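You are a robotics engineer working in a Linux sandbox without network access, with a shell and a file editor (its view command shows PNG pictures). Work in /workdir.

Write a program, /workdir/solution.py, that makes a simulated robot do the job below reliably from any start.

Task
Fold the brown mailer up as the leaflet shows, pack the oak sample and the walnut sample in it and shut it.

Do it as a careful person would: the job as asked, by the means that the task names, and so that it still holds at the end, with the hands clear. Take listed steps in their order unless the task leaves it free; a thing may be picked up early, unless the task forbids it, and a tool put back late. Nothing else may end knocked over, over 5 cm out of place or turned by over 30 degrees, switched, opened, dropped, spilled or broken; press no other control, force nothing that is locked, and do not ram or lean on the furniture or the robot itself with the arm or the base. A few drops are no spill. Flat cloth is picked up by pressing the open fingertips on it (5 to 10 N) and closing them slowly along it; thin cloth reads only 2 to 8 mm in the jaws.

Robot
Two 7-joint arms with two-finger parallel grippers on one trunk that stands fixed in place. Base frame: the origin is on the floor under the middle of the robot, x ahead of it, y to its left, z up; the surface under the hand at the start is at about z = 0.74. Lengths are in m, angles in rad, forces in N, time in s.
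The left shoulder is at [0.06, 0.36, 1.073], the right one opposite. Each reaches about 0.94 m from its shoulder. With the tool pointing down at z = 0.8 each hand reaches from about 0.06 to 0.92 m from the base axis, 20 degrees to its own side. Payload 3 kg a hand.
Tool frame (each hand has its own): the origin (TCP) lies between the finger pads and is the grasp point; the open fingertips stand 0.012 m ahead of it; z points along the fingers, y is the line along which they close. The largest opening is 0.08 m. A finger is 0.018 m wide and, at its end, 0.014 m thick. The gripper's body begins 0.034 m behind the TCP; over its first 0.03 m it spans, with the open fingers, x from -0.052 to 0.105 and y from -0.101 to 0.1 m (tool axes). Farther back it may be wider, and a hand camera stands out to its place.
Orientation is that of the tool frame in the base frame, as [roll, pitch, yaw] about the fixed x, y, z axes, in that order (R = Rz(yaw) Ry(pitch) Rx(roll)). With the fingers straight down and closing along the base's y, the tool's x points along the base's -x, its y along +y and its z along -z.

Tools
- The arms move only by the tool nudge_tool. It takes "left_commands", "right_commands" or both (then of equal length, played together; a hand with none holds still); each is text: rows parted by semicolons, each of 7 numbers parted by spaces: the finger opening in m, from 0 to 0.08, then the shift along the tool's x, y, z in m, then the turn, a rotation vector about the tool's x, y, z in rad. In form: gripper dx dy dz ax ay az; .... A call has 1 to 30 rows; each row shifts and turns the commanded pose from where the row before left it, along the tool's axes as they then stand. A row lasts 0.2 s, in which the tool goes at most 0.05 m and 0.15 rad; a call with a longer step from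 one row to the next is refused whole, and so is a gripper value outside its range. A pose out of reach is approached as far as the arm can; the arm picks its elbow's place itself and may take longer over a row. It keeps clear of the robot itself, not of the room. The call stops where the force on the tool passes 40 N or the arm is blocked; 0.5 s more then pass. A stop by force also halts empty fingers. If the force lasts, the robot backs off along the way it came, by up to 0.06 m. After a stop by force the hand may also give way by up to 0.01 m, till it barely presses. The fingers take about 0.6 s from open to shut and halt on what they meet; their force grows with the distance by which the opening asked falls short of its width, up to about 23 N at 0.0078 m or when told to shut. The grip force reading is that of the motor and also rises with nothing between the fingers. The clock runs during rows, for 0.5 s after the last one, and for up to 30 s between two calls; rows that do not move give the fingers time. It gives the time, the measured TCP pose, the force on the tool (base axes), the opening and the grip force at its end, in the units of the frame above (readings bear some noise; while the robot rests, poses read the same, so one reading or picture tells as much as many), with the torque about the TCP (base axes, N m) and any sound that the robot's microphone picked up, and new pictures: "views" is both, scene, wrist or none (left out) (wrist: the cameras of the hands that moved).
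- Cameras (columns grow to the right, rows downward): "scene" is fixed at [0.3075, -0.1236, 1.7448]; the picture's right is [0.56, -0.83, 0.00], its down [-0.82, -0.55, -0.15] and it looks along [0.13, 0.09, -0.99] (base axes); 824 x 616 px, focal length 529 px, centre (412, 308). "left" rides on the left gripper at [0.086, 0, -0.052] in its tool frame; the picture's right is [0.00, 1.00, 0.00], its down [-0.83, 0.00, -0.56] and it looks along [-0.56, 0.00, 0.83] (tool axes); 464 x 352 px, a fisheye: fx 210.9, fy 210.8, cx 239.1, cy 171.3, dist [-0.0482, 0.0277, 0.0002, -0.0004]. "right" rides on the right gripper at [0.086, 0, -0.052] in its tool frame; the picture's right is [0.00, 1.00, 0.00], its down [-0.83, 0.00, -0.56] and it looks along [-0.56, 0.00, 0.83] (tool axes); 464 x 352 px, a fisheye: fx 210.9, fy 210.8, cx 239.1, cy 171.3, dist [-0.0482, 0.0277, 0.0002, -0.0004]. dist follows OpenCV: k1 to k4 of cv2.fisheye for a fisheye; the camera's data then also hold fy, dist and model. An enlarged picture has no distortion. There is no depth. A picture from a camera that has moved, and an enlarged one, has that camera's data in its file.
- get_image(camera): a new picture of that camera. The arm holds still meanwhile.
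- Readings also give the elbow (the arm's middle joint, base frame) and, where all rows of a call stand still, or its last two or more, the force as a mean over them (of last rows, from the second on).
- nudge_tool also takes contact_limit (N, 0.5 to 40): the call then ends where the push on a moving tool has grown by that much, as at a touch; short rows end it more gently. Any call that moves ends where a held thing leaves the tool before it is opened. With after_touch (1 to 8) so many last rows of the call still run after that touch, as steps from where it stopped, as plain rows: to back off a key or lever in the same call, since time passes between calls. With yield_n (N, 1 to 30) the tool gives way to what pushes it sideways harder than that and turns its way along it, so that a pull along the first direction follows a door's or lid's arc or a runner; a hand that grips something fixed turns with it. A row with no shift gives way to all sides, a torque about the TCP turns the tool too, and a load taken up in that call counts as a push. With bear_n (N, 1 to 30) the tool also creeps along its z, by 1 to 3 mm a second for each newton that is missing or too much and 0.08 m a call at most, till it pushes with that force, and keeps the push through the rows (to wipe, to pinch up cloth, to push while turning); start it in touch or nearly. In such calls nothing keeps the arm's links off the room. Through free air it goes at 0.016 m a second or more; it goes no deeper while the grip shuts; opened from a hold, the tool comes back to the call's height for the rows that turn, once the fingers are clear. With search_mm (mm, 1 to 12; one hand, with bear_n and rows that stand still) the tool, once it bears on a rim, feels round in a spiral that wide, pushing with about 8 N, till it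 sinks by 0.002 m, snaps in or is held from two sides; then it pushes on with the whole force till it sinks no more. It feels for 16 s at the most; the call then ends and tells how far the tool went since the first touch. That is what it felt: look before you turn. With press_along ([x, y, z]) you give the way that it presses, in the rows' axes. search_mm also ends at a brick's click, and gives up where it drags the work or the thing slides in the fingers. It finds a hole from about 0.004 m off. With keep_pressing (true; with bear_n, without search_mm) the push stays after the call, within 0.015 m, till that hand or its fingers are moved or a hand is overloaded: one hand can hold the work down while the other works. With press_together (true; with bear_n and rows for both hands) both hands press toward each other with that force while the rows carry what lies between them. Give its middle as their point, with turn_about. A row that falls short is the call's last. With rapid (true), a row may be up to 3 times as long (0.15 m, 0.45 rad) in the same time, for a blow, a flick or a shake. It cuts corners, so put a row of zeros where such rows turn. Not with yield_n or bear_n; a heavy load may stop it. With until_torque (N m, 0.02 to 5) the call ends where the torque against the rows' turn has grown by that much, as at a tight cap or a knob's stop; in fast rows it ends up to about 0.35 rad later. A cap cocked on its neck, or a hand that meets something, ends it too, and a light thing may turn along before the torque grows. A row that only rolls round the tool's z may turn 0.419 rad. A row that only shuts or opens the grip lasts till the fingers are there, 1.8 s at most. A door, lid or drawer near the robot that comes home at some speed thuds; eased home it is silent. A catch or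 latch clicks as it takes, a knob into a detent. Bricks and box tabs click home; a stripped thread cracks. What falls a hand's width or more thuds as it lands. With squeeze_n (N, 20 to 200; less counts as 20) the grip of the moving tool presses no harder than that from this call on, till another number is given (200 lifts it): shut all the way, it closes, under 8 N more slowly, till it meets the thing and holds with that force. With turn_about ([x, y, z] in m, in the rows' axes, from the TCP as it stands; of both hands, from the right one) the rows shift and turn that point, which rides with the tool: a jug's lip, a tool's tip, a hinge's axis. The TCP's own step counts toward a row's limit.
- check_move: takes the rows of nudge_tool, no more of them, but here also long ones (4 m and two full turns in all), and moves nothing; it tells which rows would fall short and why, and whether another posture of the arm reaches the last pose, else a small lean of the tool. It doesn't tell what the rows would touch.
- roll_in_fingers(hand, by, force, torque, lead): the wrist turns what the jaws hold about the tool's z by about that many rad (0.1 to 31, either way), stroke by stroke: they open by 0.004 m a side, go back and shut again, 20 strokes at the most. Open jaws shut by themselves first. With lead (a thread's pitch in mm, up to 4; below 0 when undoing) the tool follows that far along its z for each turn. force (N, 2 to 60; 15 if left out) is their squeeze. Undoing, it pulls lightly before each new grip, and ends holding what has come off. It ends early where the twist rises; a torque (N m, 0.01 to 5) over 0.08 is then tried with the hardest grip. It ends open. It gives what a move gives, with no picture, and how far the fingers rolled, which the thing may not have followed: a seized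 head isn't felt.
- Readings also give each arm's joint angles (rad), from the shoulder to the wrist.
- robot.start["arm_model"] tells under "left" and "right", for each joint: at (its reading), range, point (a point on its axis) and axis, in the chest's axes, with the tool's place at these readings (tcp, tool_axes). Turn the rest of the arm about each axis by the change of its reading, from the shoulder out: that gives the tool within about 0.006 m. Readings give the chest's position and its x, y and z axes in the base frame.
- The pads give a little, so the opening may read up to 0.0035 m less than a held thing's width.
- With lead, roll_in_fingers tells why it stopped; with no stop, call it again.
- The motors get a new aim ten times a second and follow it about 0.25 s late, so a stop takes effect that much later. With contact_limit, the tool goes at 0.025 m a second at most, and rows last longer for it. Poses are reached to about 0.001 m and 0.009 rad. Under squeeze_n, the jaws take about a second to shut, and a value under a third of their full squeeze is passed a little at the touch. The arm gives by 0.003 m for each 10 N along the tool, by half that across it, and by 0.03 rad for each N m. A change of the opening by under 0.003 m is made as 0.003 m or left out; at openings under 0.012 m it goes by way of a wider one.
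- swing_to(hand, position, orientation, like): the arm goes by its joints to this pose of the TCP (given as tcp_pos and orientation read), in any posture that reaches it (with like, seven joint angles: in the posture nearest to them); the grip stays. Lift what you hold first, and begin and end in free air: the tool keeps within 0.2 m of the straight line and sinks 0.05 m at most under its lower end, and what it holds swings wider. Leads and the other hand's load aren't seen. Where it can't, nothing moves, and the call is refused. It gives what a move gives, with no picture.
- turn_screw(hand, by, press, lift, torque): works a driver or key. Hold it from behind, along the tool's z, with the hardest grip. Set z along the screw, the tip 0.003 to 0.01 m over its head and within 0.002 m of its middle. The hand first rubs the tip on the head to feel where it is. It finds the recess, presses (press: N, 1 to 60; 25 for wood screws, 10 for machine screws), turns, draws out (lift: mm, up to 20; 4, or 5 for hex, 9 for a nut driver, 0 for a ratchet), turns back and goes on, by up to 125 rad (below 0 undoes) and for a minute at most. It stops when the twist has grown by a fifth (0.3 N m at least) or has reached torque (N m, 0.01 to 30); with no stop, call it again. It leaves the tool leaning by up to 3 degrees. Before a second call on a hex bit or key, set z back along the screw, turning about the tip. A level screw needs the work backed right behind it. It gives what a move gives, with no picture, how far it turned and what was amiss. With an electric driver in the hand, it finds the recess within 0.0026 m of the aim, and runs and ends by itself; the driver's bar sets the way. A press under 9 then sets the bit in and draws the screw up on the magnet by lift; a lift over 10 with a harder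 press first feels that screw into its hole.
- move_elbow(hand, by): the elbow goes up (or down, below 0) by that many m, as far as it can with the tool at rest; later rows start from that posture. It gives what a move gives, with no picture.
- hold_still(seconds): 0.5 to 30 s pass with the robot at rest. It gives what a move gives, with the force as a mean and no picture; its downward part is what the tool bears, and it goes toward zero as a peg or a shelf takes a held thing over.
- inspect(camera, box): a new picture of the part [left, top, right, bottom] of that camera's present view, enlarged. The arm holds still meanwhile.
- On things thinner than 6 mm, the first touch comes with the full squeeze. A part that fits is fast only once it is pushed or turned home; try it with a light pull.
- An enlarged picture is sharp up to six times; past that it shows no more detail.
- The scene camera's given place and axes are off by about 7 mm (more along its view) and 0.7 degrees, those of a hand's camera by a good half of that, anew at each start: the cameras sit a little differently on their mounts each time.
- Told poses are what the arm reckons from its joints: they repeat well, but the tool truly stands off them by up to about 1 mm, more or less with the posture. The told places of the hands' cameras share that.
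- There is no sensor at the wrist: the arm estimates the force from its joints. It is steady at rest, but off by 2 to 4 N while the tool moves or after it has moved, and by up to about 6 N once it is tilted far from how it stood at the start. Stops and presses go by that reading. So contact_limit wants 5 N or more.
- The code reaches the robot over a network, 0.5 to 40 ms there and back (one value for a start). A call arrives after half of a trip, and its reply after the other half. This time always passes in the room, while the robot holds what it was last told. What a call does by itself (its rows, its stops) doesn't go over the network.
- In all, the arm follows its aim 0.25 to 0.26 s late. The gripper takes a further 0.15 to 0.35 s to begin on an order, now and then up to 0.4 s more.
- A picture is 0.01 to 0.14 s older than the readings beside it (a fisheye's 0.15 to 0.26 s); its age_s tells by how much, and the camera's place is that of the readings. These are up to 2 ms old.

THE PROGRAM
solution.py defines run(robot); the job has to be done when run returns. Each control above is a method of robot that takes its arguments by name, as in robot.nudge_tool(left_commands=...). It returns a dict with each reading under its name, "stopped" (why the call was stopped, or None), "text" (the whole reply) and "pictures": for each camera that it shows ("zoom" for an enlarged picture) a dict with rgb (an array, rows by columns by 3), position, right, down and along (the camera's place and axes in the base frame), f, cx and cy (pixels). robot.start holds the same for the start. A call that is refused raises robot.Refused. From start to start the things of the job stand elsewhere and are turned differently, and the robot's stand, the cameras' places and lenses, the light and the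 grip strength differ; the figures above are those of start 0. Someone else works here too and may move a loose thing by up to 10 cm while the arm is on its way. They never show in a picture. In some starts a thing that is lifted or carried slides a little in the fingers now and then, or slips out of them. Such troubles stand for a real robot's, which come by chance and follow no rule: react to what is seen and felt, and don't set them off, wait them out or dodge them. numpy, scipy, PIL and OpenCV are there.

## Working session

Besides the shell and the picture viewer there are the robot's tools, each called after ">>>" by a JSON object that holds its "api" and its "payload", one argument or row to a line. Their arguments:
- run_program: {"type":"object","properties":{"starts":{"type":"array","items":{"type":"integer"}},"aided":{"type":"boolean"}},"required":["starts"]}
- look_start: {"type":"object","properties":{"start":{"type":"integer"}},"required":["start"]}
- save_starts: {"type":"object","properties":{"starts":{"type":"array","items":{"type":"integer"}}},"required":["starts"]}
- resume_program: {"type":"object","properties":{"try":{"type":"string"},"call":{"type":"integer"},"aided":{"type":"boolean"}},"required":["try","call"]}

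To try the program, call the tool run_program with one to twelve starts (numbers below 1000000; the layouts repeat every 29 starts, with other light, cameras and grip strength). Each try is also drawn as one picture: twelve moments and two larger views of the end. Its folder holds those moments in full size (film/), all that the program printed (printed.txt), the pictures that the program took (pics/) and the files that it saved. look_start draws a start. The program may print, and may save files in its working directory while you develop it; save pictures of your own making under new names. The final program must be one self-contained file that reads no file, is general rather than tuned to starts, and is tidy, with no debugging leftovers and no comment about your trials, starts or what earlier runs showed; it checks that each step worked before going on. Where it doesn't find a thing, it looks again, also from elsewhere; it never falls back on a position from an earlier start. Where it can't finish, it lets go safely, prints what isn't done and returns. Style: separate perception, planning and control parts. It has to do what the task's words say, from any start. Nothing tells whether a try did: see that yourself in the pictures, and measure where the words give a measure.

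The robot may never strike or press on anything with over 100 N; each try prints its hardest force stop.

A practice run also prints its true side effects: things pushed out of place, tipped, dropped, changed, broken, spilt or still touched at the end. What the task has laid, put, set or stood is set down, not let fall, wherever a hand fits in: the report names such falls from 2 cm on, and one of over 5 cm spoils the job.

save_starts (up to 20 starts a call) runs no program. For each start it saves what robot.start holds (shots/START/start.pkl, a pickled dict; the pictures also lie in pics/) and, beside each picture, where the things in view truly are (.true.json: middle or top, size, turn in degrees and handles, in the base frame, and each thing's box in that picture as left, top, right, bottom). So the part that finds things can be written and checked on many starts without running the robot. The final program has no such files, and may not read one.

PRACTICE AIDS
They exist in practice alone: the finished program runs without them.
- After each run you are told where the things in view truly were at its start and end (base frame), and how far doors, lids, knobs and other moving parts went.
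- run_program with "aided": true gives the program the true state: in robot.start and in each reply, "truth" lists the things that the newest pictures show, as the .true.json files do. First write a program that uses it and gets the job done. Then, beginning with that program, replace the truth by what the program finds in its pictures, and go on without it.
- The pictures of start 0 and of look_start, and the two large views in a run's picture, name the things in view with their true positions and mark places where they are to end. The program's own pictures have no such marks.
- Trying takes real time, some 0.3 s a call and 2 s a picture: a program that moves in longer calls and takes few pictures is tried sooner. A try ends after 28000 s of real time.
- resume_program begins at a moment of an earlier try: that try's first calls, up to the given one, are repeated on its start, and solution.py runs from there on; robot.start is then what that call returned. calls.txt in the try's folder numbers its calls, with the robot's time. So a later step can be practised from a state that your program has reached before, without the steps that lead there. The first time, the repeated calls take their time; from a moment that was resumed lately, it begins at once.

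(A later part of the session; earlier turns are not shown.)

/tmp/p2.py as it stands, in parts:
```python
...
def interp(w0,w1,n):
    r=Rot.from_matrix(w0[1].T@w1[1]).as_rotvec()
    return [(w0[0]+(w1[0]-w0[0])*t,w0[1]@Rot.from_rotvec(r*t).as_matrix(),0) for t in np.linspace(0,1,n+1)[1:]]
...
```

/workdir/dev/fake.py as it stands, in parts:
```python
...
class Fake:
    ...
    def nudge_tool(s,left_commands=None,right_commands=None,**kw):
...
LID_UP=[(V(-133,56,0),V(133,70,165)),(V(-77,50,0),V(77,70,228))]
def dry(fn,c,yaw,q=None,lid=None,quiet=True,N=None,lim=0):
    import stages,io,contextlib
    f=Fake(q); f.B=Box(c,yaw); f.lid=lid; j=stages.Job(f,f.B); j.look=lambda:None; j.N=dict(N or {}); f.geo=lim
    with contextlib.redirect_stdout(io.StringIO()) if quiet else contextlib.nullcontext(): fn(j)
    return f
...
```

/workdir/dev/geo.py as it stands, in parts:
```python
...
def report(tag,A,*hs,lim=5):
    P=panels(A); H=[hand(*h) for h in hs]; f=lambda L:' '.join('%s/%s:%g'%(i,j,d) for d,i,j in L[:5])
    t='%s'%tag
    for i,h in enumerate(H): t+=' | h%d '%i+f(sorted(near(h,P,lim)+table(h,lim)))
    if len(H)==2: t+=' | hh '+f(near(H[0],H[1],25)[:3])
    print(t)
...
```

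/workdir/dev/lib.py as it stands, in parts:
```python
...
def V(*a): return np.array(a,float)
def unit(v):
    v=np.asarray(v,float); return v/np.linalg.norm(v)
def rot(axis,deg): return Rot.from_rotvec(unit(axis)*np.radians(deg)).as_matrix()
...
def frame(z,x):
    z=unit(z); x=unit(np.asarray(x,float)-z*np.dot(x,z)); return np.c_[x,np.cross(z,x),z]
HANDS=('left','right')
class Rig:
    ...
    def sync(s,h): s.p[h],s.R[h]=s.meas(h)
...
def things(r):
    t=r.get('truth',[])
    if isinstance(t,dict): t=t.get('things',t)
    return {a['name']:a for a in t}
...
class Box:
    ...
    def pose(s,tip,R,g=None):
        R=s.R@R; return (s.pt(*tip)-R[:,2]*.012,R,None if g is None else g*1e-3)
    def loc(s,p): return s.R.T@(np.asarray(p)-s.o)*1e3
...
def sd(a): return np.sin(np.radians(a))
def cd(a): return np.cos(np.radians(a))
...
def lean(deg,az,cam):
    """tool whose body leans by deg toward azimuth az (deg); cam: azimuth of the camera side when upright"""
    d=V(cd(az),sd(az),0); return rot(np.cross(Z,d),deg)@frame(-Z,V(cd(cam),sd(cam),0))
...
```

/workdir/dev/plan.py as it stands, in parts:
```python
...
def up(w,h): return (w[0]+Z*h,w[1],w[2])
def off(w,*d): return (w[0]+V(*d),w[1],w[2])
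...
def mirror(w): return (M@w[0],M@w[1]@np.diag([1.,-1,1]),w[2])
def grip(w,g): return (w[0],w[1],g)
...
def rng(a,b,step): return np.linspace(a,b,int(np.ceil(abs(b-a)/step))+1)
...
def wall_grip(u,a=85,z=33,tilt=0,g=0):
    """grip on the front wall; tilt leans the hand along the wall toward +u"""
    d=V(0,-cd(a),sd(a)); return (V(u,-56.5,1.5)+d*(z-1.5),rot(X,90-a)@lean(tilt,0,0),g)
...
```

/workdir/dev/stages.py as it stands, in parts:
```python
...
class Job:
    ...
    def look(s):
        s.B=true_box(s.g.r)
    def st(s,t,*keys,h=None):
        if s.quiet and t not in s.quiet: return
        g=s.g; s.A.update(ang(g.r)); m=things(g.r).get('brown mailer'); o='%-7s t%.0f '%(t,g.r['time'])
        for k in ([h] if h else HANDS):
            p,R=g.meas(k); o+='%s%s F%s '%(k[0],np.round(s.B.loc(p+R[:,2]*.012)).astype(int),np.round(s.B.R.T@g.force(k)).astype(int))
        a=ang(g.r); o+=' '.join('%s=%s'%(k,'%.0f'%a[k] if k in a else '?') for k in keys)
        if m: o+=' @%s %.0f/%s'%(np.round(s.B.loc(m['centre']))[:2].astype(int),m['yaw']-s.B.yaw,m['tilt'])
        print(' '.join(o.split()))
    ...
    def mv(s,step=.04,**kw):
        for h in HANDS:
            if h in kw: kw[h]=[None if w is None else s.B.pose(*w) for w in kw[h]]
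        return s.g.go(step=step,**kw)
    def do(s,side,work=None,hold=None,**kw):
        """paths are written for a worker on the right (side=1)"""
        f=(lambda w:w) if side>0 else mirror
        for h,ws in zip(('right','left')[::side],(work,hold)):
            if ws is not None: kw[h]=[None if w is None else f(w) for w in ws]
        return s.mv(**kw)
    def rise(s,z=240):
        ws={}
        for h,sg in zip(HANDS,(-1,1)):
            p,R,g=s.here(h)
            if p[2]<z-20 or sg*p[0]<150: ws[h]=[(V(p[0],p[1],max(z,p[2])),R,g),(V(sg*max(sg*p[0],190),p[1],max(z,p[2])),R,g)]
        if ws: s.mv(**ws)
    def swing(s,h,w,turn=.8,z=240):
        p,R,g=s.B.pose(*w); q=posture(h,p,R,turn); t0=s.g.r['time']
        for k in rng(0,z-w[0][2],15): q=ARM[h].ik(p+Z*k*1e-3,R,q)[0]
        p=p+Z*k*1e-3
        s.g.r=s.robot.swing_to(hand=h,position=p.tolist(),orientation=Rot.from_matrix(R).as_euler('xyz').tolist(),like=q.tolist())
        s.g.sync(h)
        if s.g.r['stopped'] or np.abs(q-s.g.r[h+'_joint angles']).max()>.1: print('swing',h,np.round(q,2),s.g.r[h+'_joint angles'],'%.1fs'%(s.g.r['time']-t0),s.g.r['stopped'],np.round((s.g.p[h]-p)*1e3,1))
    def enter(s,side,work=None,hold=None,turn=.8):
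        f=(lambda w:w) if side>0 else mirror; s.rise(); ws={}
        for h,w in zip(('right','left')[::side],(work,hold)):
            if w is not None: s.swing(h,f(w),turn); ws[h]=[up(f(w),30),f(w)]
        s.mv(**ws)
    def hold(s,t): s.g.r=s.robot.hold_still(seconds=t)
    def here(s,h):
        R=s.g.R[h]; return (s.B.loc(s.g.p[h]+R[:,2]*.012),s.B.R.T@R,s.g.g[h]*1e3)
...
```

View /workdir/runs/061_start0/film.png

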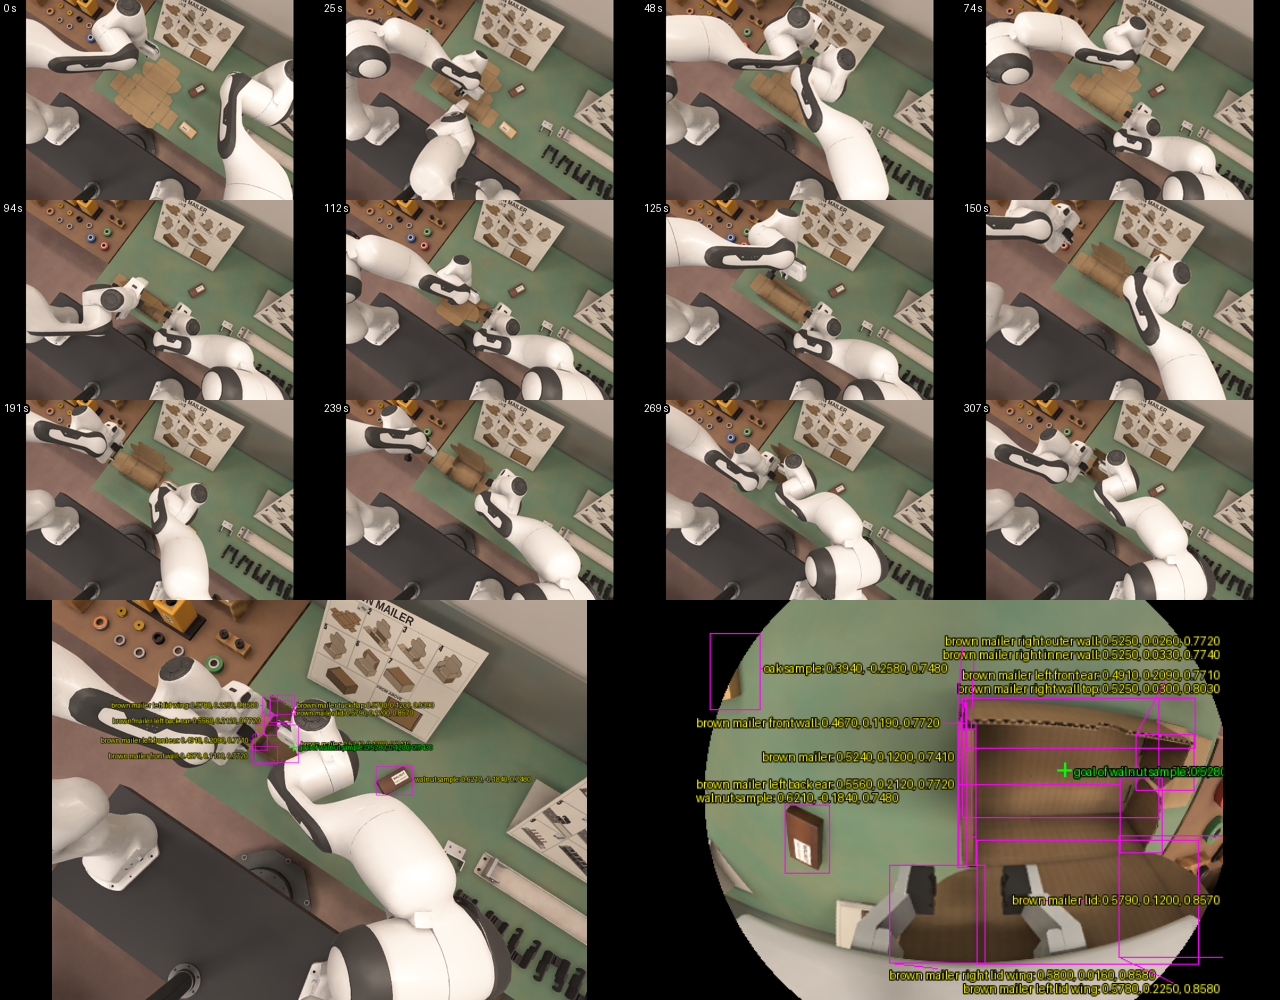

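```bash
cd /workdir; cat > solution.py <<'E'
import sys; sys.path.insert(0,'/workdir/dev')
from stages import *
def run(robot):
    s=Job(robot); s.g.g['right']=.07; s.g.g['left']=0.; print(s.B.o,s.B.yaw)
    def see(t):
        s.g.r=robot.nudge_tool(right_commands='%f 0 0 0 0 0 0'%s.g.g['right'],views='both'); s.st(t,'fw','bw','lid')
    h='right'; G=wall_grip(45,g=36)
    s.rise(); see('rise'); s.swing(h,off(G,0,-4,45),.8); see('swing'); s.mv(right=[off(G,0,-4,75),off(G,0,-4,45)]); see('down')
    s.mv(right=[G],step=.015); see('at'); s.mv(right=[grip(G,0)]*4); see('grip')
    w=grip(G,0); B0=s.B; ws=[]; c=(.52,.09); yaw=-90
    for t in (.02,.07,.15,.3,.5,.7,.85,.93,.98,1): ws.append(Box(B0.o[:2]*(1-t)+V(*c)*t,B0.yaw*(1-t)+yaw*t).pose(*w))
    s.g.go(step=.015,**{h:ws}); s.B=Box(c,yaw); see('moved'); s.mv(right=[G]*3); see('open'); s.mv(right=[off(G,0,-5,70)]); see('up')
E
```

```text
(no output)
```

>>> {"api": "resume_program", "payload": {
  "try": "061_start0",
  "call": 48,
  "aided": true
}}

```text
start 0: the program ran to its end; ended at 138 s after 7 calls; force stops 1, the hardest at 40 N; side effects: mailer front is still touched; picture: runs/062_start0/film.png
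truly, at the start (base frame, m): brown mailer middle [0.397, 0.05, 0.741], turned -93.0 degrees; oak sample middle [0.394, -0.258, 0.748], turned 83.0 degrees; brown mailer inside top [0.401, 0.05, 0.743], turned -93.0 degrees; walnut sample middle [0.621, -0.184, 0.748], turned -27.0 degrees; brown mailer left lid wing middle [0.576, 0.144, 0.741], turned to 0.0 degrees (shut 90.0, open 0.0); brown mailer left back ear middle [0.49, 0.159, 0.741], turned to 0.0 degrees (shut 90.0, open 0.0); brown mailer lid middle [0.569, 0.039, 0.741], turned to -0.0 degrees (shut 90.0, open 0.0); brown mailer back wall middle [0.484, 0.045, 0.741], turned to -0.0 degrees (shut 90.0, open 0.0); brown mailer tuck flap middle [0.651, 0.034, 0.741], turned to -0.0 degrees (shut 90.0, open 0.0); brown mailer left outer wall middle [0.405, 0.174, 0.741], turned to -0.0 degrees (shut 90.0, open 0.0); brown mailer left wall top middle [0.407, 0.207, 0.741], turned to 0.0 degrees (shut 90.0, open 0.0); brown mailer left inner wall middle [0.409, 0.241, 0.741], turned to 0.0 degrees (shut 90.0, open 0.0); end bracket middle [0.525, -0.438, 0.757], turned 5.0 degrees; brown mailer right lid wing middle [0.564, -0.065, 0.741], turned to 0.0 degrees (shut 90.0, open 0.0); brown mailer right back ear middle [0.476, -0.07, 0.741], turned to 0.0 degrees (shut 90.0, open 0.0); brown mailer left front ear middle [0.319, 0.17, 0.741], turned to -0.0 degrees (shut 90.0, open 0.0)
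truly, at the end (base frame, m): brown mailer middle [0.389, 0.046, 0.741], turned -95.0 degrees; oak sample middle [0.394, -0.258, 0.748], turned 83.0 degrees; brown mailer inside top [0.393, 0.046, 0.743], turned -95.0 degrees; walnut sample middle [0.621, -0.184, 0.748], turned -27.0 degrees; brown mailer front wall middle [0.329, 0.052, 0.771], turned to 81.8 degrees (shut 90.0, open 0.0); brown mailer right front ear middle [0.318, -0.063, 0.77], turned to -0.9 degrees (shut 90.0, open 0.0); brown mailer right outer wall middle [0.378, -0.077, 0.742], turned to 0.2 degrees (shut 90.0, open 0.0); brown mailer back wall middle [0.455, 0.04, 0.771], turned to 72.5 degrees (shut 90.0, open 0.0); brown mailer right back ear middle [0.444, -0.074, 0.769], turned to -0.8 degrees (shut 90.0, open 0.0); brown mailer right wall top middle [0.375, -0.111, 0.742], turned to -0.3 degrees (shut 90.0, open 0.0); brown mailer lid middle [0.471, 0.038, 0.854], turned to 9.8 degrees (shut 90.0, open 0.0); brown mailer right lid wing middle [0.461, -0.066, 0.855], turned to 0.1 degrees (shut 90.0, open 0.0); brown mailer left front ear middle [0.339, 0.166, 0.77], turned to -0.9 degrees (shut 90.0, open 0.0); brown mailer right inner wall middle [0.372, -0.144, 0.742], turned to 0.3 degrees (shut 90.0, open 0.0); brown mailer left lid wing middle [0.481, 0.142, 0.855], turned to 0.0 degrees (shut 90.0, open 0.0); brown mailer tuck flap middle [0.482, 0.037, 0.935], turned to 0.8 degrees (shut 90.0, open 0.0)
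truly, parts that move: brown mailer left lid wing turns from 90 (shut) to 0 (open) degrees: 0 at the start, 0 to 0 on the way, 0 at the end; brown mailer left back ear turns from 90 (shut) to 0 (open) degrees: 0 at the start, -13.6 to 0 on the way, -0.8 at the end; brown mailer lid turns from 90 (shut) to 0 (open) degrees: -0 at the start, -0 to 27.3 on the way, 9.8 at the end; brown mailer back wall turns from 90 (shut) to 0 (open) degrees: -0 at the start, -0 to 142.6 on the way, 72.5 at the end; brown mailer tuck flap turns from 90 (shut) to 0 (open) degrees: -0 at the start, -18.1 to 42.8 on the way, 0.8 at the end; brown mailer left outer wall turns from 90 (shut) to 0 (open) degrees: -0 at the start, -0 to -0 on the way, 0 at the end; brown mailer left wall top turns from 90 (shut) to 0 (open) degrees: 0 at the start, 0 to 0 on the way, 0 at the end; brown mailer left inner wall turns from 90 (shut) to 0 (open) degrees: 0 at the start, 0 to 0 on the way, -0 at the end
[0.3992 0.0478 0.7403] -91.18804289210924
rise t130 l[-190 65 251] F[-1 1 2] r[191 1 241] F[ 1 -1 1] fw=? bw=? lid=12 @[0 0] 0/0
swing t135 l[-190 65 251] F[0 2 1] r[ 45 -63 240] F[ 1 -2 0] fw=82 bw=85 lid=12 @[ 2 -10] -4/0
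down t137 l[-190 65 251] F[0 2 1] r[ 44 -62 77] F[ 1 -1 1] fw=82 bw=72 lid=10 @[ 2 -10] -4/0
STOP stopped in row 3 (right hand): the force on the tool passed its limit at 40 N (the readings are from after the
at stop    t=138.2 | l z1.0014 err(mm)[0. 0. 0.] a0.000 F[ 2.7 -0.6  0.6] w0.0000 | r z0.8152 err(mm)[0. 0. 0.] a0.000 F[-2.  -0.9  1.7] w0.0355
bw=72 fw=82 lfe=-1 llw=0 lid=10 rbe=-1 rfe=-1 riw=0 rlw=0 row=0 rwt=-0 tf=1 @[0.389, 0.046, 0.741] -95.0 tilt 0
```

```bash
cd /workdir; cat >> dev/plan.py <<'E'
# flaps and lid
LIDH=V(0,57.5,62.5)
def lid_axes(L): return V(0,-sd(L),cd(L)),V(0,cd(L),sd(L))
def flap_push(kind,a,back=0,L=6,r=41):
    """the front finger folds the flap while the rear finger stays behind the lid"""
    d,n=lid_axes(L)
    if kind=='tuck': K=LIDH+109.6*d+40*X; e=d; side=X; t=18
    else: K=LIDH+58*d+82*X; e=X; side=d; t=20
    R=frame(-e*cd(t)-side*sd(t),side); out=r*cd(a)+1.5*sd(a); fwd=r*sd(a)-1.5*cd(a)
    pad=fwd-np.interp(a,(72,98),(14,0))-back; g=max(pad+2.5,0)
    return (K+e*(out+9*sd(t))+n*(g/2-pad),R,g)
def vee(L,a,ra=26,rb=31,u=0,gap=0):
    """the fingertips rest on the lid's top and on the tuck flap's face"""
    d,n=lid_axes(L); e,m=lid_axes(L+a); K=LIDH+109.6*d+u*X; A=K-ra*d+1.5*n; B=K+rb*e+1.5*m
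    y=unit(A-B); z=np.cross(y,X); return ((A+B)/2-y*gap/2,frame(z,X),np.linalg.norm(A-B)+gap)
def carry_pose(u,v,z,g): return (V(u,v,z),lean(8,-90,-90),g)
E
python3 - <<'E'
s=open('/workdir/dev/stages.py').read()
s=s.replace("def rise(s,z=240)","def rise(s,z=320)").replace("def swing(s,h,w,turn=.8,z=240)","def swing(s,h,w,turn=.8,z=320)")
s+='''    def sample(s,name,u,h='right'):
        s.rise(); s.g.r=s.robot.nudge_tool(right_commands='%f 0 0 0 0 0 0'%s.g.g[h],views='both'); t=things(s.g.r).get(name) or things(s.robot.start)[name]
        c=s.B.loc(V(*t['centre'][:2],s.B.o[2])); a=t['yaw']-s.B.yaw; a=(a+90+90)%180-90-90; e=V(cd(a),sd(a),0)
        G=(c+12*e+Z*10,lean(8,a,a),72); s.swing(h,G,.5); s.mv(**{h:[up(G,60)]},views='wrist'); s.mv(**{h:[G]},step=.015)
        s.mv(**{h:[grip(G,0)]*4}); print('width',s.g.r[h+'_gripper_width']); G=grip(G,0)
        s.mv(**{h:[up(G,15),up(G,130),carry_pose(u,-40,130,0),carry_pose(u,-13,85,0)]},step=.03); s.st('over',h=h)
        s.mv(**{h:[carry_pose(u,-13,24,0),carry_pose(u,-3,22.5,0)]},step=.008,views='wrist'); s.st('in','fw','bw','lid',h=h)
        s.mv(**{h:[carry_pose(u,-3,22.5,58)]*4}); s.g.sync(h); s.mv(**{h:[carry_pose(u,-8,60,58),carry_pose(u,-40,130,58)]},step=.025,views='wrist'); s.st('out','fw','bw','lid',h=h)
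        print(np.round(s.B.loc(things(s.g.r)[name]['centre'])),things(s.g.r)[name]['yaw']); s.look()
    def hold_front(s,side,u,work,tilt=20,turn=.8):
        H=mirror(wall_grip(u,a=89,z=37,tilt=tilt,g=30)); ax=-H[1][:,2]
        s.enter(side,hold=off(H,*(ax*45-Y*8)),work=work,turn=turn); s.do(side,hold=[H],step=.015); H=grip(H,0); s.do(side,hold=[H]*4); s.do(side,hold=[up(H,-2),up(H,-5)],step=.002)
    def let_go(s,hh):
        p,R,g=s.here(hh); s.mv(**{hh:[(p+Z*5,R,0)]}); s.mv(**{hh:[(p+Z*5,R,30)]*4}); s.g.sync(hh); s.mv(**{hh:[(p-R[:,2]*50-Y*8,R,30),(p-R[:,2]*90-Y*50,R,30)]},views='scene')
    def flap(s,side,kind,top):
        c='lr'[side>0]; K=('tf','lid',c+'lw','fw'); w0=flap_push(kind,0,22); out=-w0[1][:,2]
        s.do(side,work=[off(w0,*out*40),w0,flap_push(kind,0)],step=.02,views='wrist'); s.st('at',*K)
        for a,b in ((4,40),(46,88),(94,top)):
            s.do(side,work=[flap_push(kind,t) for t in rng(a,b,4)],step=.006,views='both'); s.st('%d'%b,*K)
        s.hold(7); s.st('held',*K)
        s.do(side,work=[flap_push(kind,t) for t in rng(top-6,70,8)]+[off(flap_push(kind,70),*out*45)],step=.012,views='both'); s.st('rel',*K)
    def flaps(s,tuck=132,wing=134):
        w=flap_push('tuck',0,22); s.hold_front(1,0,off(w,*-w[1][:,2]*40)); s.flap(1,'tuck',tuck)
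        w=flap_push('wing',0,22); w=off(w,*-w[1][:,2]*50)
        s.rise(hands=('right',)); s.swing('right',w,.8); s.do(1,work=[w]); s.flap(1,'wing',wing); s.let_go('left'); s.st('end','tf','lid','rlw'); s.look()
        s.hold_front(-1,0,w); s.flap(-1,'wing',wing); s.let_go('right'); s.st('end','tf','lid','llw','rlw'); s.look()
    def shut(s,h='right'):
        K=('lid','tf','llw','rlw','fw'); w=vee(5,78,gap=10); s.enter(1,work=off(w,*-w[1][:,2]*40)); s.mv(right=[w],step=.01,views='both'); s.st('at',*K,h=h)
        for path in (((6,84),(8,92),(10,100),(12,106)),((15,110),(20,112),(25,112),(30,112)),((35,112),(40,112),(45,112),(50,112)),((54,113),(58,113),(62,113),(66,112),(69,110),(72,106))):
            s.mv(right=[vee(L,a) for L,a in path for i in (0,1)],step=.005,views='both'); s.st('%d'%path[-1][0],*K,h=h)
        p,R,g=vee(72,106); y=R[:,1]*np.sign(R[1,1]); A=p+y*g/2
        def top(L,g):
            d,n=lid_axes(L); Q=rot(X,np.interp(L,(72,90),(0,-30)))@R; yy=Q[:,1]*np.sign(Q[1,1]); return (LIDH+83.6*d+1.5*n-yy*g/2,Q,g)
        s.mv(right=[top(72,g) for g in (48,56,64,64)],views='both'); s.st('open',*K,h=h)
        s.mv(right=[top(L,64) for L in rng(74,90,2)],step=.004,views='both'); s.st('90',*K,h=h); print(s.g.r['text'][-60:])
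        s.mv(right=[top(92,64)],step=.002); s.hold(8); s.st('held',*K,h=h); print(s.g.r['text'][-60:])
        s.mv(right=[up(top(90,64),10),up(top(90,64),120)],step=.02,views='both'); s.st('end',*K,h=h); s.hold(10); s.st('later',*K,h=h)
'''
s=s.replace("def rise(s,z=320):\n        ws={}\n        for h,sg in zip(HANDS,(-1,1)):\n","def rise(s,z=320,hands=HANDS):\n        ws={}\n        for h,sg in zip(HANDS,(-1,1)):\n            if h not in hands: continue\n")
open('/workdir/dev/stages.py','w').write(s)
E
cat > /tmp/p3.py <<'E'
import sys; sys.path.insert(0,'/workdir/dev')
from fake import *
import geo,plan
from plan import *
N=dict(fw=89,bw=89,lfe=90,rfe=90,lbe=90,rbe=90,low=90,row=90,lwt=80,rwt=80,liw=100,riw=100,lid=7)
H=mirror(wall_grip(0,a=89,z=37,tilt=20))
for a in (0,30,60,85,100,135): geo.report('tuck%d'%a,dict(N,tf=a),flap_push('tuck',a),H)
for a in (0,30,60,85,100,135): geo.report('wing%d'%a,dict(N,tf=78,rlw=a,llw=78),flap_push('wing',a),H)
for L,a in ((5,78),(12,106),(40,112),(66,112),(72,106)): w=vee(L,a); geo.report('vee%d g%.0f lean%.0f'%(L,w[2],np.degrees(np.arcsin(w[1][1,2]))),dict(N,lid=L+1,tf=a,rlw=89,llw=89),w)
for w in (carry_pose(-32,-13,85,50),carry_pose(-32,-3,22.5,58),carry_pose(38,-3,22.5,58)): geo.report('s',N,w)
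for c in ((.50,.05),(.52,.1),(.55,.15)):
    f=dry(lambda j:j.flaps(),c,-90,lid=LID_UP); print(c,f.worst)
    f=dry(lambda j:j.shut(),c,-90); print(c,f.worst)
E
python3 /tmp/p3.py
```

```text
tuck0 | h0 tip+/tf:-0.1 dia+/tf:2.3 | h1 dia+/fw:-1.5 dia-/fw:-1.5 tip+/fw:-1.5 tip-/fw:-1.5 body/lid:4.8 | hh 
tuck30 | h0 tip+/tf:-0 | h1 dia+/fw:-1.5 dia-/fw:-1.5 tip+/fw:-1.5 tip-/fw:-1.5 body/lid:4.8 | hh 
tuck60 | h0 tip+/tf:-0 | h1 dia+/fw:-1.5 dia-/fw:-1.5 tip+/fw:-1.5 tip-/fw:-1.5 body/lid:4.8 | hh 
tuck85 | h0 tip+/tf:-0.6 tip-/tf:3.8 | h1 dia+/fw:-1.5 dia-/fw:-1.5 tip+/fw:-1.5 tip-/fw:-1.5 body/lid:4.8 | hh 
tuck100 | h0 tip+/tf:0 tip-/lid:0.9 tip-/tf:2.2 | h1 dia+/fw:-1.5 dia-/fw:-1.5 tip+/fw:-1.5 tip-/fw:-1.5 body/lid:4.8 | hh 
tuck135 | h0 tip+/tf:0.1 dia-/lid:0.9 tip-/lid:0.9 dia-/tf:4.5 | h1 body/tf:-22 dia+/fw:-1.5 dia-/fw:-1.5 tip+/fw:-1.5 tip-/fw:-1.5 | hh 
wing0 | h0 tip-/rlw:-0.1 | h1 dia+/fw:-1.5 dia-/fw:-1.5 tip+/fw:-1.5 tip-/fw:-1.5 body/lid:4.8 | hh 
wing30 | h0 tip-/rlw:-0.1 | h1 dia+/fw:-1.5 dia-/fw:-1.5 tip+/fw:-1.5 tip-/fw:-1.5 body/lid:4.8 | hh 
wing60 | h0 tip-/rlw:-0 | h1 dia+/fw:-1.5 dia-/fw:-1.5 tip+/fw:-1.5 tip-/fw:-1.5 body/lid:4.8 | hh 
wing85 | h0 tip-/rlw:-0.6 tip+/rlw:3.8 tip+/lid:4.7 | h1 dia+/fw:-1.5 dia-/fw:-1.5 tip+/fw:-1.5 tip-/fw:-1.5 body/lid:4.8 | hh 
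wing100 | h0 tip-/rlw:0 tip+/lid:0.9 tip+/rlw:2.7 | h1 dia+/fw:-1.5 dia-/fw:-1.5 tip+/fw:-1.5 tip-/fw:-1.5 body/lid:4.8 | hh 
wing135 | h0 tip-/rlw:0 dia+/lid:0.9 tip+/lid:0.9 dia+/rlw:4.4 tip+/rlw:5 | h1 dia+/fw:-1.5 dia-/fw:-1.5 tip+/fw:-1.5 tip-/fw:-1.5 body/lid:4.8 | hh 
vee5 g46 lean-42 | h0 tip-/lid:-0.1 tip+/tf:0
vee12 g37 lean-19 | h0 tip-/lid:-0.1 tip+/tf:0
vee40 g35 lean13 | h0 tip-/lid:-0 tip+/tf:0.1
vee66 g35 lean39 | h0 tip-/lid:-0 tip+/tf:0.1
vee72 g37 lean41 | h0 tip+/fw:-3.6 tip-/lid:-0 tip+/tf:0.1
s | h0 
s | h0 body/lwt:-0 dia+/liw:0.1 root+/liw:0.1 root+/lwt:1.3 body/liw:1.4
s | h0 dia-/riw:-5.9 root-/riw:-5.9 root-/rwt:-4.7 dia-/rfe:-0.6 body/rwt:-0
(0.5, 0.05) {'lim': (0.28, 'l4', 25), 'gap': (83, 'l6', 'hub', 4), 'lid': (61, 'll6', 7), 'err': (0, 'r', 41), 'trunk': (999,)}
(0.5, 0.05) {'lim': (0.68, 'r2', 3), 'gap': (107, 'l7', 'hub', 5), 'lid': (999,), 'err': (0, 'r', 13), 'trunk': (999,)}
(0.52, 0.1) {'lim': (0.26, 'l4', 25), 'gap': (87, 'l6', 'l7', 11), 'lid': (61, 'll6', 7), 'err': (0, 'r', 41), 'trunk': (999,)}
(0.52, 0.1) {'lim': (0.0, 'r2', 5), 'gap': (78, 'l7', 'hub', 5), 'lid': (999,), 'err': (499, 'r', 13), 'trunk': (999,)}
(0.55, 0.15) {'lim': (0.28, 'r2', 20), 'gap': (87, 'l6', 'l7', 11), 'lid': (61, 'll6', 7), 'err': (0, 'r', 41), 'trunk': (999,)}
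(0.55, 0.15) {'lim': (0.3, 'r4', 3), 'gap': (56, 'l7', 'l7', 7), 'lid': (999,), 'err': (183, 'r', 3), 'trunk': (999,)}
```

```bash
cd /workdir; ls; wc -l dev/*.py; cat dev/lib.py
```

```text
dev
pics
runs
shots
solution.py
start0
   40 dev/arm.py
   57 dev/fake.py
   91 dev/geo.py
   12 dev/lay.py
  113 dev/lib.py
   11 dev/mont.py
  128 dev/plan.py
   13 dev/rect.py
  198 dev/stages.py
  663 total
import numpy as np, cv2
from scipy.spatial.transform import Rotation as Rot
np.set_printoptions(precision=4,suppress=True,linewidth=200)
def V(*a): return np.array(a,float)
def unit(v):
    v=np.asarray(v,float); return v/np.linalg.norm(v)
def rot(axis,deg): return Rot.from_rotvec(unit(axis)*np.radians(deg)).as_matrix()
X,Y,Z=np.eye(3)
def frame(z,x):
    z=unit(z); x=unit(np.asarray(x,float)-z*np.dot(x,z)); return np.c_[x,np.cross(z,x),z]
HANDS=('left','right')
class Rig:
    def __init__(s,robot):
        s.strict=True; s.robot=robot; s.r=robot.start; s.p={}; s.R={}; s.g={}
        for h in HANDS:
            s.sync(h); s.g[h]=float(np.clip(s.r[h+'_gripper_width'],0,.08))
            if s.g[h]<.004: s.g[h]=0.
    def meas(s,h):
        return np.array(s.r[h+'_tcp_pos'],float),Rot.from_euler('xyz',s.r[h+'_orientation']).as_matrix()
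    def sync(s,h): s.p[h],s.R[h]=s.meas(h)
    def force(s,h): return np.array(s.r[h+'_force'])
    def rows(s,ways,step=.04,turn=.13):
        """ways: hand-> list of (p,R,g); None keeps"""
        n=max(len(w) for w in ways.values()); out={h:[] for h in ways}
        cur={h:(s.p[h],s.R[h],s.g[h]) for h in ways}
        for i in range(n):
            nxt={}; k=1
            for h,w in ways.items():
                t=w[i] if i<len(w) and w[i] is not None else (None,None,None)
                t=tuple(t)+(None,)*(3-len(t))
                nxt[h]=tuple(c if a is None else a for a,c in zip(t,cur[h]))
                k=max(k,np.linalg.norm(nxt[h][0]-cur[h][0])/step,Rot.from_matrix(cur[h][1].T@nxt[h][1]).magnitude()/turn)
            k=int(np.ceil(k-1e-9))
            for h in ways:
                p0,R0,g0=cur[h]; p1,R1,g1=nxt[h]; w=Rot.from_matrix(R0.T@R1).as_rotvec()
                for j in range(1,k+1):
                    out[h].append((p0+(p1-p0)*j/k,R0@Rot.from_rotvec(w*j/k).as_matrix(),g1))
            cur=nxt
        return out
    def text(s,h,poses):
        p,R=s.p[h],s.R[h]; t=[]
        for q,Q,g in poses:
            t.append(' '.join('%.6f'%a for a in [g,*(R.T@(q-p)),*Rot.from_matrix(R.T@Q).as_rotvec()])); p,R=q,Q
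        return ';'.join(t)
    def go(s,step=.04,turn=.13,**kw):
        ways={h:kw.pop(h) for h in HANDS if h in kw}
        rows=s.rows(ways,step,turn); n=len(next(iter(rows.values())))
        views=kw.pop('views',None)
        for i in range(0,n,30):
            a={h+'_commands':s.text(h,rows[h][i:i+30]) for h in rows}
            if views and i+30>=n: a['views']=views
            s.r=s.robot.nudge_tool(**a,**kw)
            for h in rows: s.p[h],s.R[h],s.g[h]=rows[h][i:i+30][-1]
            notes=[l for l in s.r['text'].split('\n') if not l.startswith(('time','left_','right_','chest','left joints','right joints','truth','stops so','heard'))]
            if notes and not s.r['stopped']: print('NOTE',notes)
            if any('out of reach' in l for l in notes): raise SystemExit
            for h in rows:
                if np.linalg.norm(s.meas(h)[0]+s.force(h)/-2800-s.p[h])>.008 and not s.r['stopped'] and not kw: print('SHORT',h,(s.meas(h)[0]-s.p[h])*1e3)
            if s.r['stopped']:
                print('STOP',s.r['stopped'][:110])
                for h in HANDS: s.sync(h)
                if s.strict and 'contact_limit' not in kw and 'left the tool' not in s.r['stopped']: s.show('at stop'); print(angles(s.r)); raise SystemExit
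                return s.r['stopped']
            if 'bear_n' in kw or 'yield_n' in kw:
                for h in rows: s.sync(h)
    def show(s,tag='',hands=HANDS):
        t='%-10s t=%.1f'%(tag,s.r['time'])
        for h in hands:
            p,R=s.meas(h)
            t+=' | %s z%.4f err(mm)%s a%.3f F%s w%.4f'%(h[0],p[2],np.round((p-s.p[h])*1e3,1),Rot.from_matrix(R.T@s.R[h]).magnitude(),s.force(h),s.r[h+'_gripper_width'])
        print(t)
def things(r):
    t=r.get('truth',[])
    if isinstance(t,dict): t=t.get('things',t)
    return {a['name']:a for a in t}
def angles(r):
    sh=lambda k:''.join(w[0] for w in k.split()[2:]) if k!='brown mailer lid' else 'lid'
    T=things(r); m=T.get('brown mailer')
    return ' '.join('%s=%.0f'%(sh(k),a['now']) for k,a in sorted(T.items()) if 'now' in a and 'mailer' in k)+(' @%s %s tilt %s'%(m['centre'],m['yaw'],m['tilt']) if m else '')
class Box:
    """blank frame in mm; poses given by the fingertip face centre"""
    def __init__(s,c,yaw,z=.7403):
        s.o=V(c[0],c[1],z); s.R=rot(Z,yaw); s.yaw=yaw
    def pt(s,*p): return s.o+s.R@(np.array(p,float).ravel()*1e-3)
    def pose(s,tip,R,g=None):
        R=s.R@R; return (s.pt(*tip)-R[:,2]*.012,R,None if g is None else g*1e-3)
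    def loc(s,p): return s.R.T@(np.asarray(p)-s.o)*1e3
def box_from_truth(r):
    T=things(r); c=np.array(T['brown mailer']['centre']); yaw=T['brown mailer']['yaw']
    return Box(c,yaw)
def sd(a): return np.sin(np.radians(a))
def cd(a): return np.cos(np.radians(a))
def ang(r):
    sh=lambda k:''.join(w[0] for w in k.split()[2:]) if k!='brown mailer lid' else 'lid'
    return {sh(k):a['now'] for k,a in things(r).items() if 'now' in a and 'mailer' in k}
def check(g,**ways):
    return g.robot.check_move(**{h+'_commands':g.text(h,[(w[0],w[1],0.) for w in ws]) for h,ws in ways.items()})
def lean(deg,az,cam):
    """tool whose body leans by deg toward azimuth az (deg); cam: azimuth of the camera side when upright"""
    d=V(cd(az),sd(az),0); return rot(np.cross(Z,d),deg)@frame(-Z,V(cd(cam),sd(cam),0))
PIV={'front wall':(0,-56.5),'back wall':(0,56.5),'left outer wall':(-93.3,0),'right outer wall':(93.3,0)}
FLAT={'lid':(0,117.5),'tuck flap':(0,227.1),'left wall top':(-154.3,0),'right wall top':(154.3,0),'left inner wall':(-161.1,0),'right inner wall':(161.1,0),
 'left back ear':(-89.8,87.8),'right back ear':(89.8,87.8),'left front ear':(-89.8,-87.8),'right front ear':(89.8,-87.8),'left lid wing':(-82,170.8),'right lid wing':(82,170.8)}
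def true_box(r):
    T=things(r); m=T['brown mailer']; a=[(0,0)]; b=[m['centre'][:2]]
    for k,p in {**PIV,**FLAT}.items():
        t=T.get('brown mailer '+k)
        if t and (k in PIV or t['pivot'][2]<.7425): a.append(p); b.append(t['pivot'][:2])
    a=np.array(a)*1e-3; b=np.array(b)
    if len(a)<3: return Box(m['centre'],m['yaw'])
    A=a-a.mean(0); Bm=b-b.mean(0)
    yaw=np.degrees(np.arctan2((A[:,0]*Bm[:,1]-A[:,1]*Bm[:,0]).sum(),(A*Bm).sum()))
    return Box(b.mean(0)-rot(Z,yaw)[:2,:2]@a.mean(0),yaw)
```

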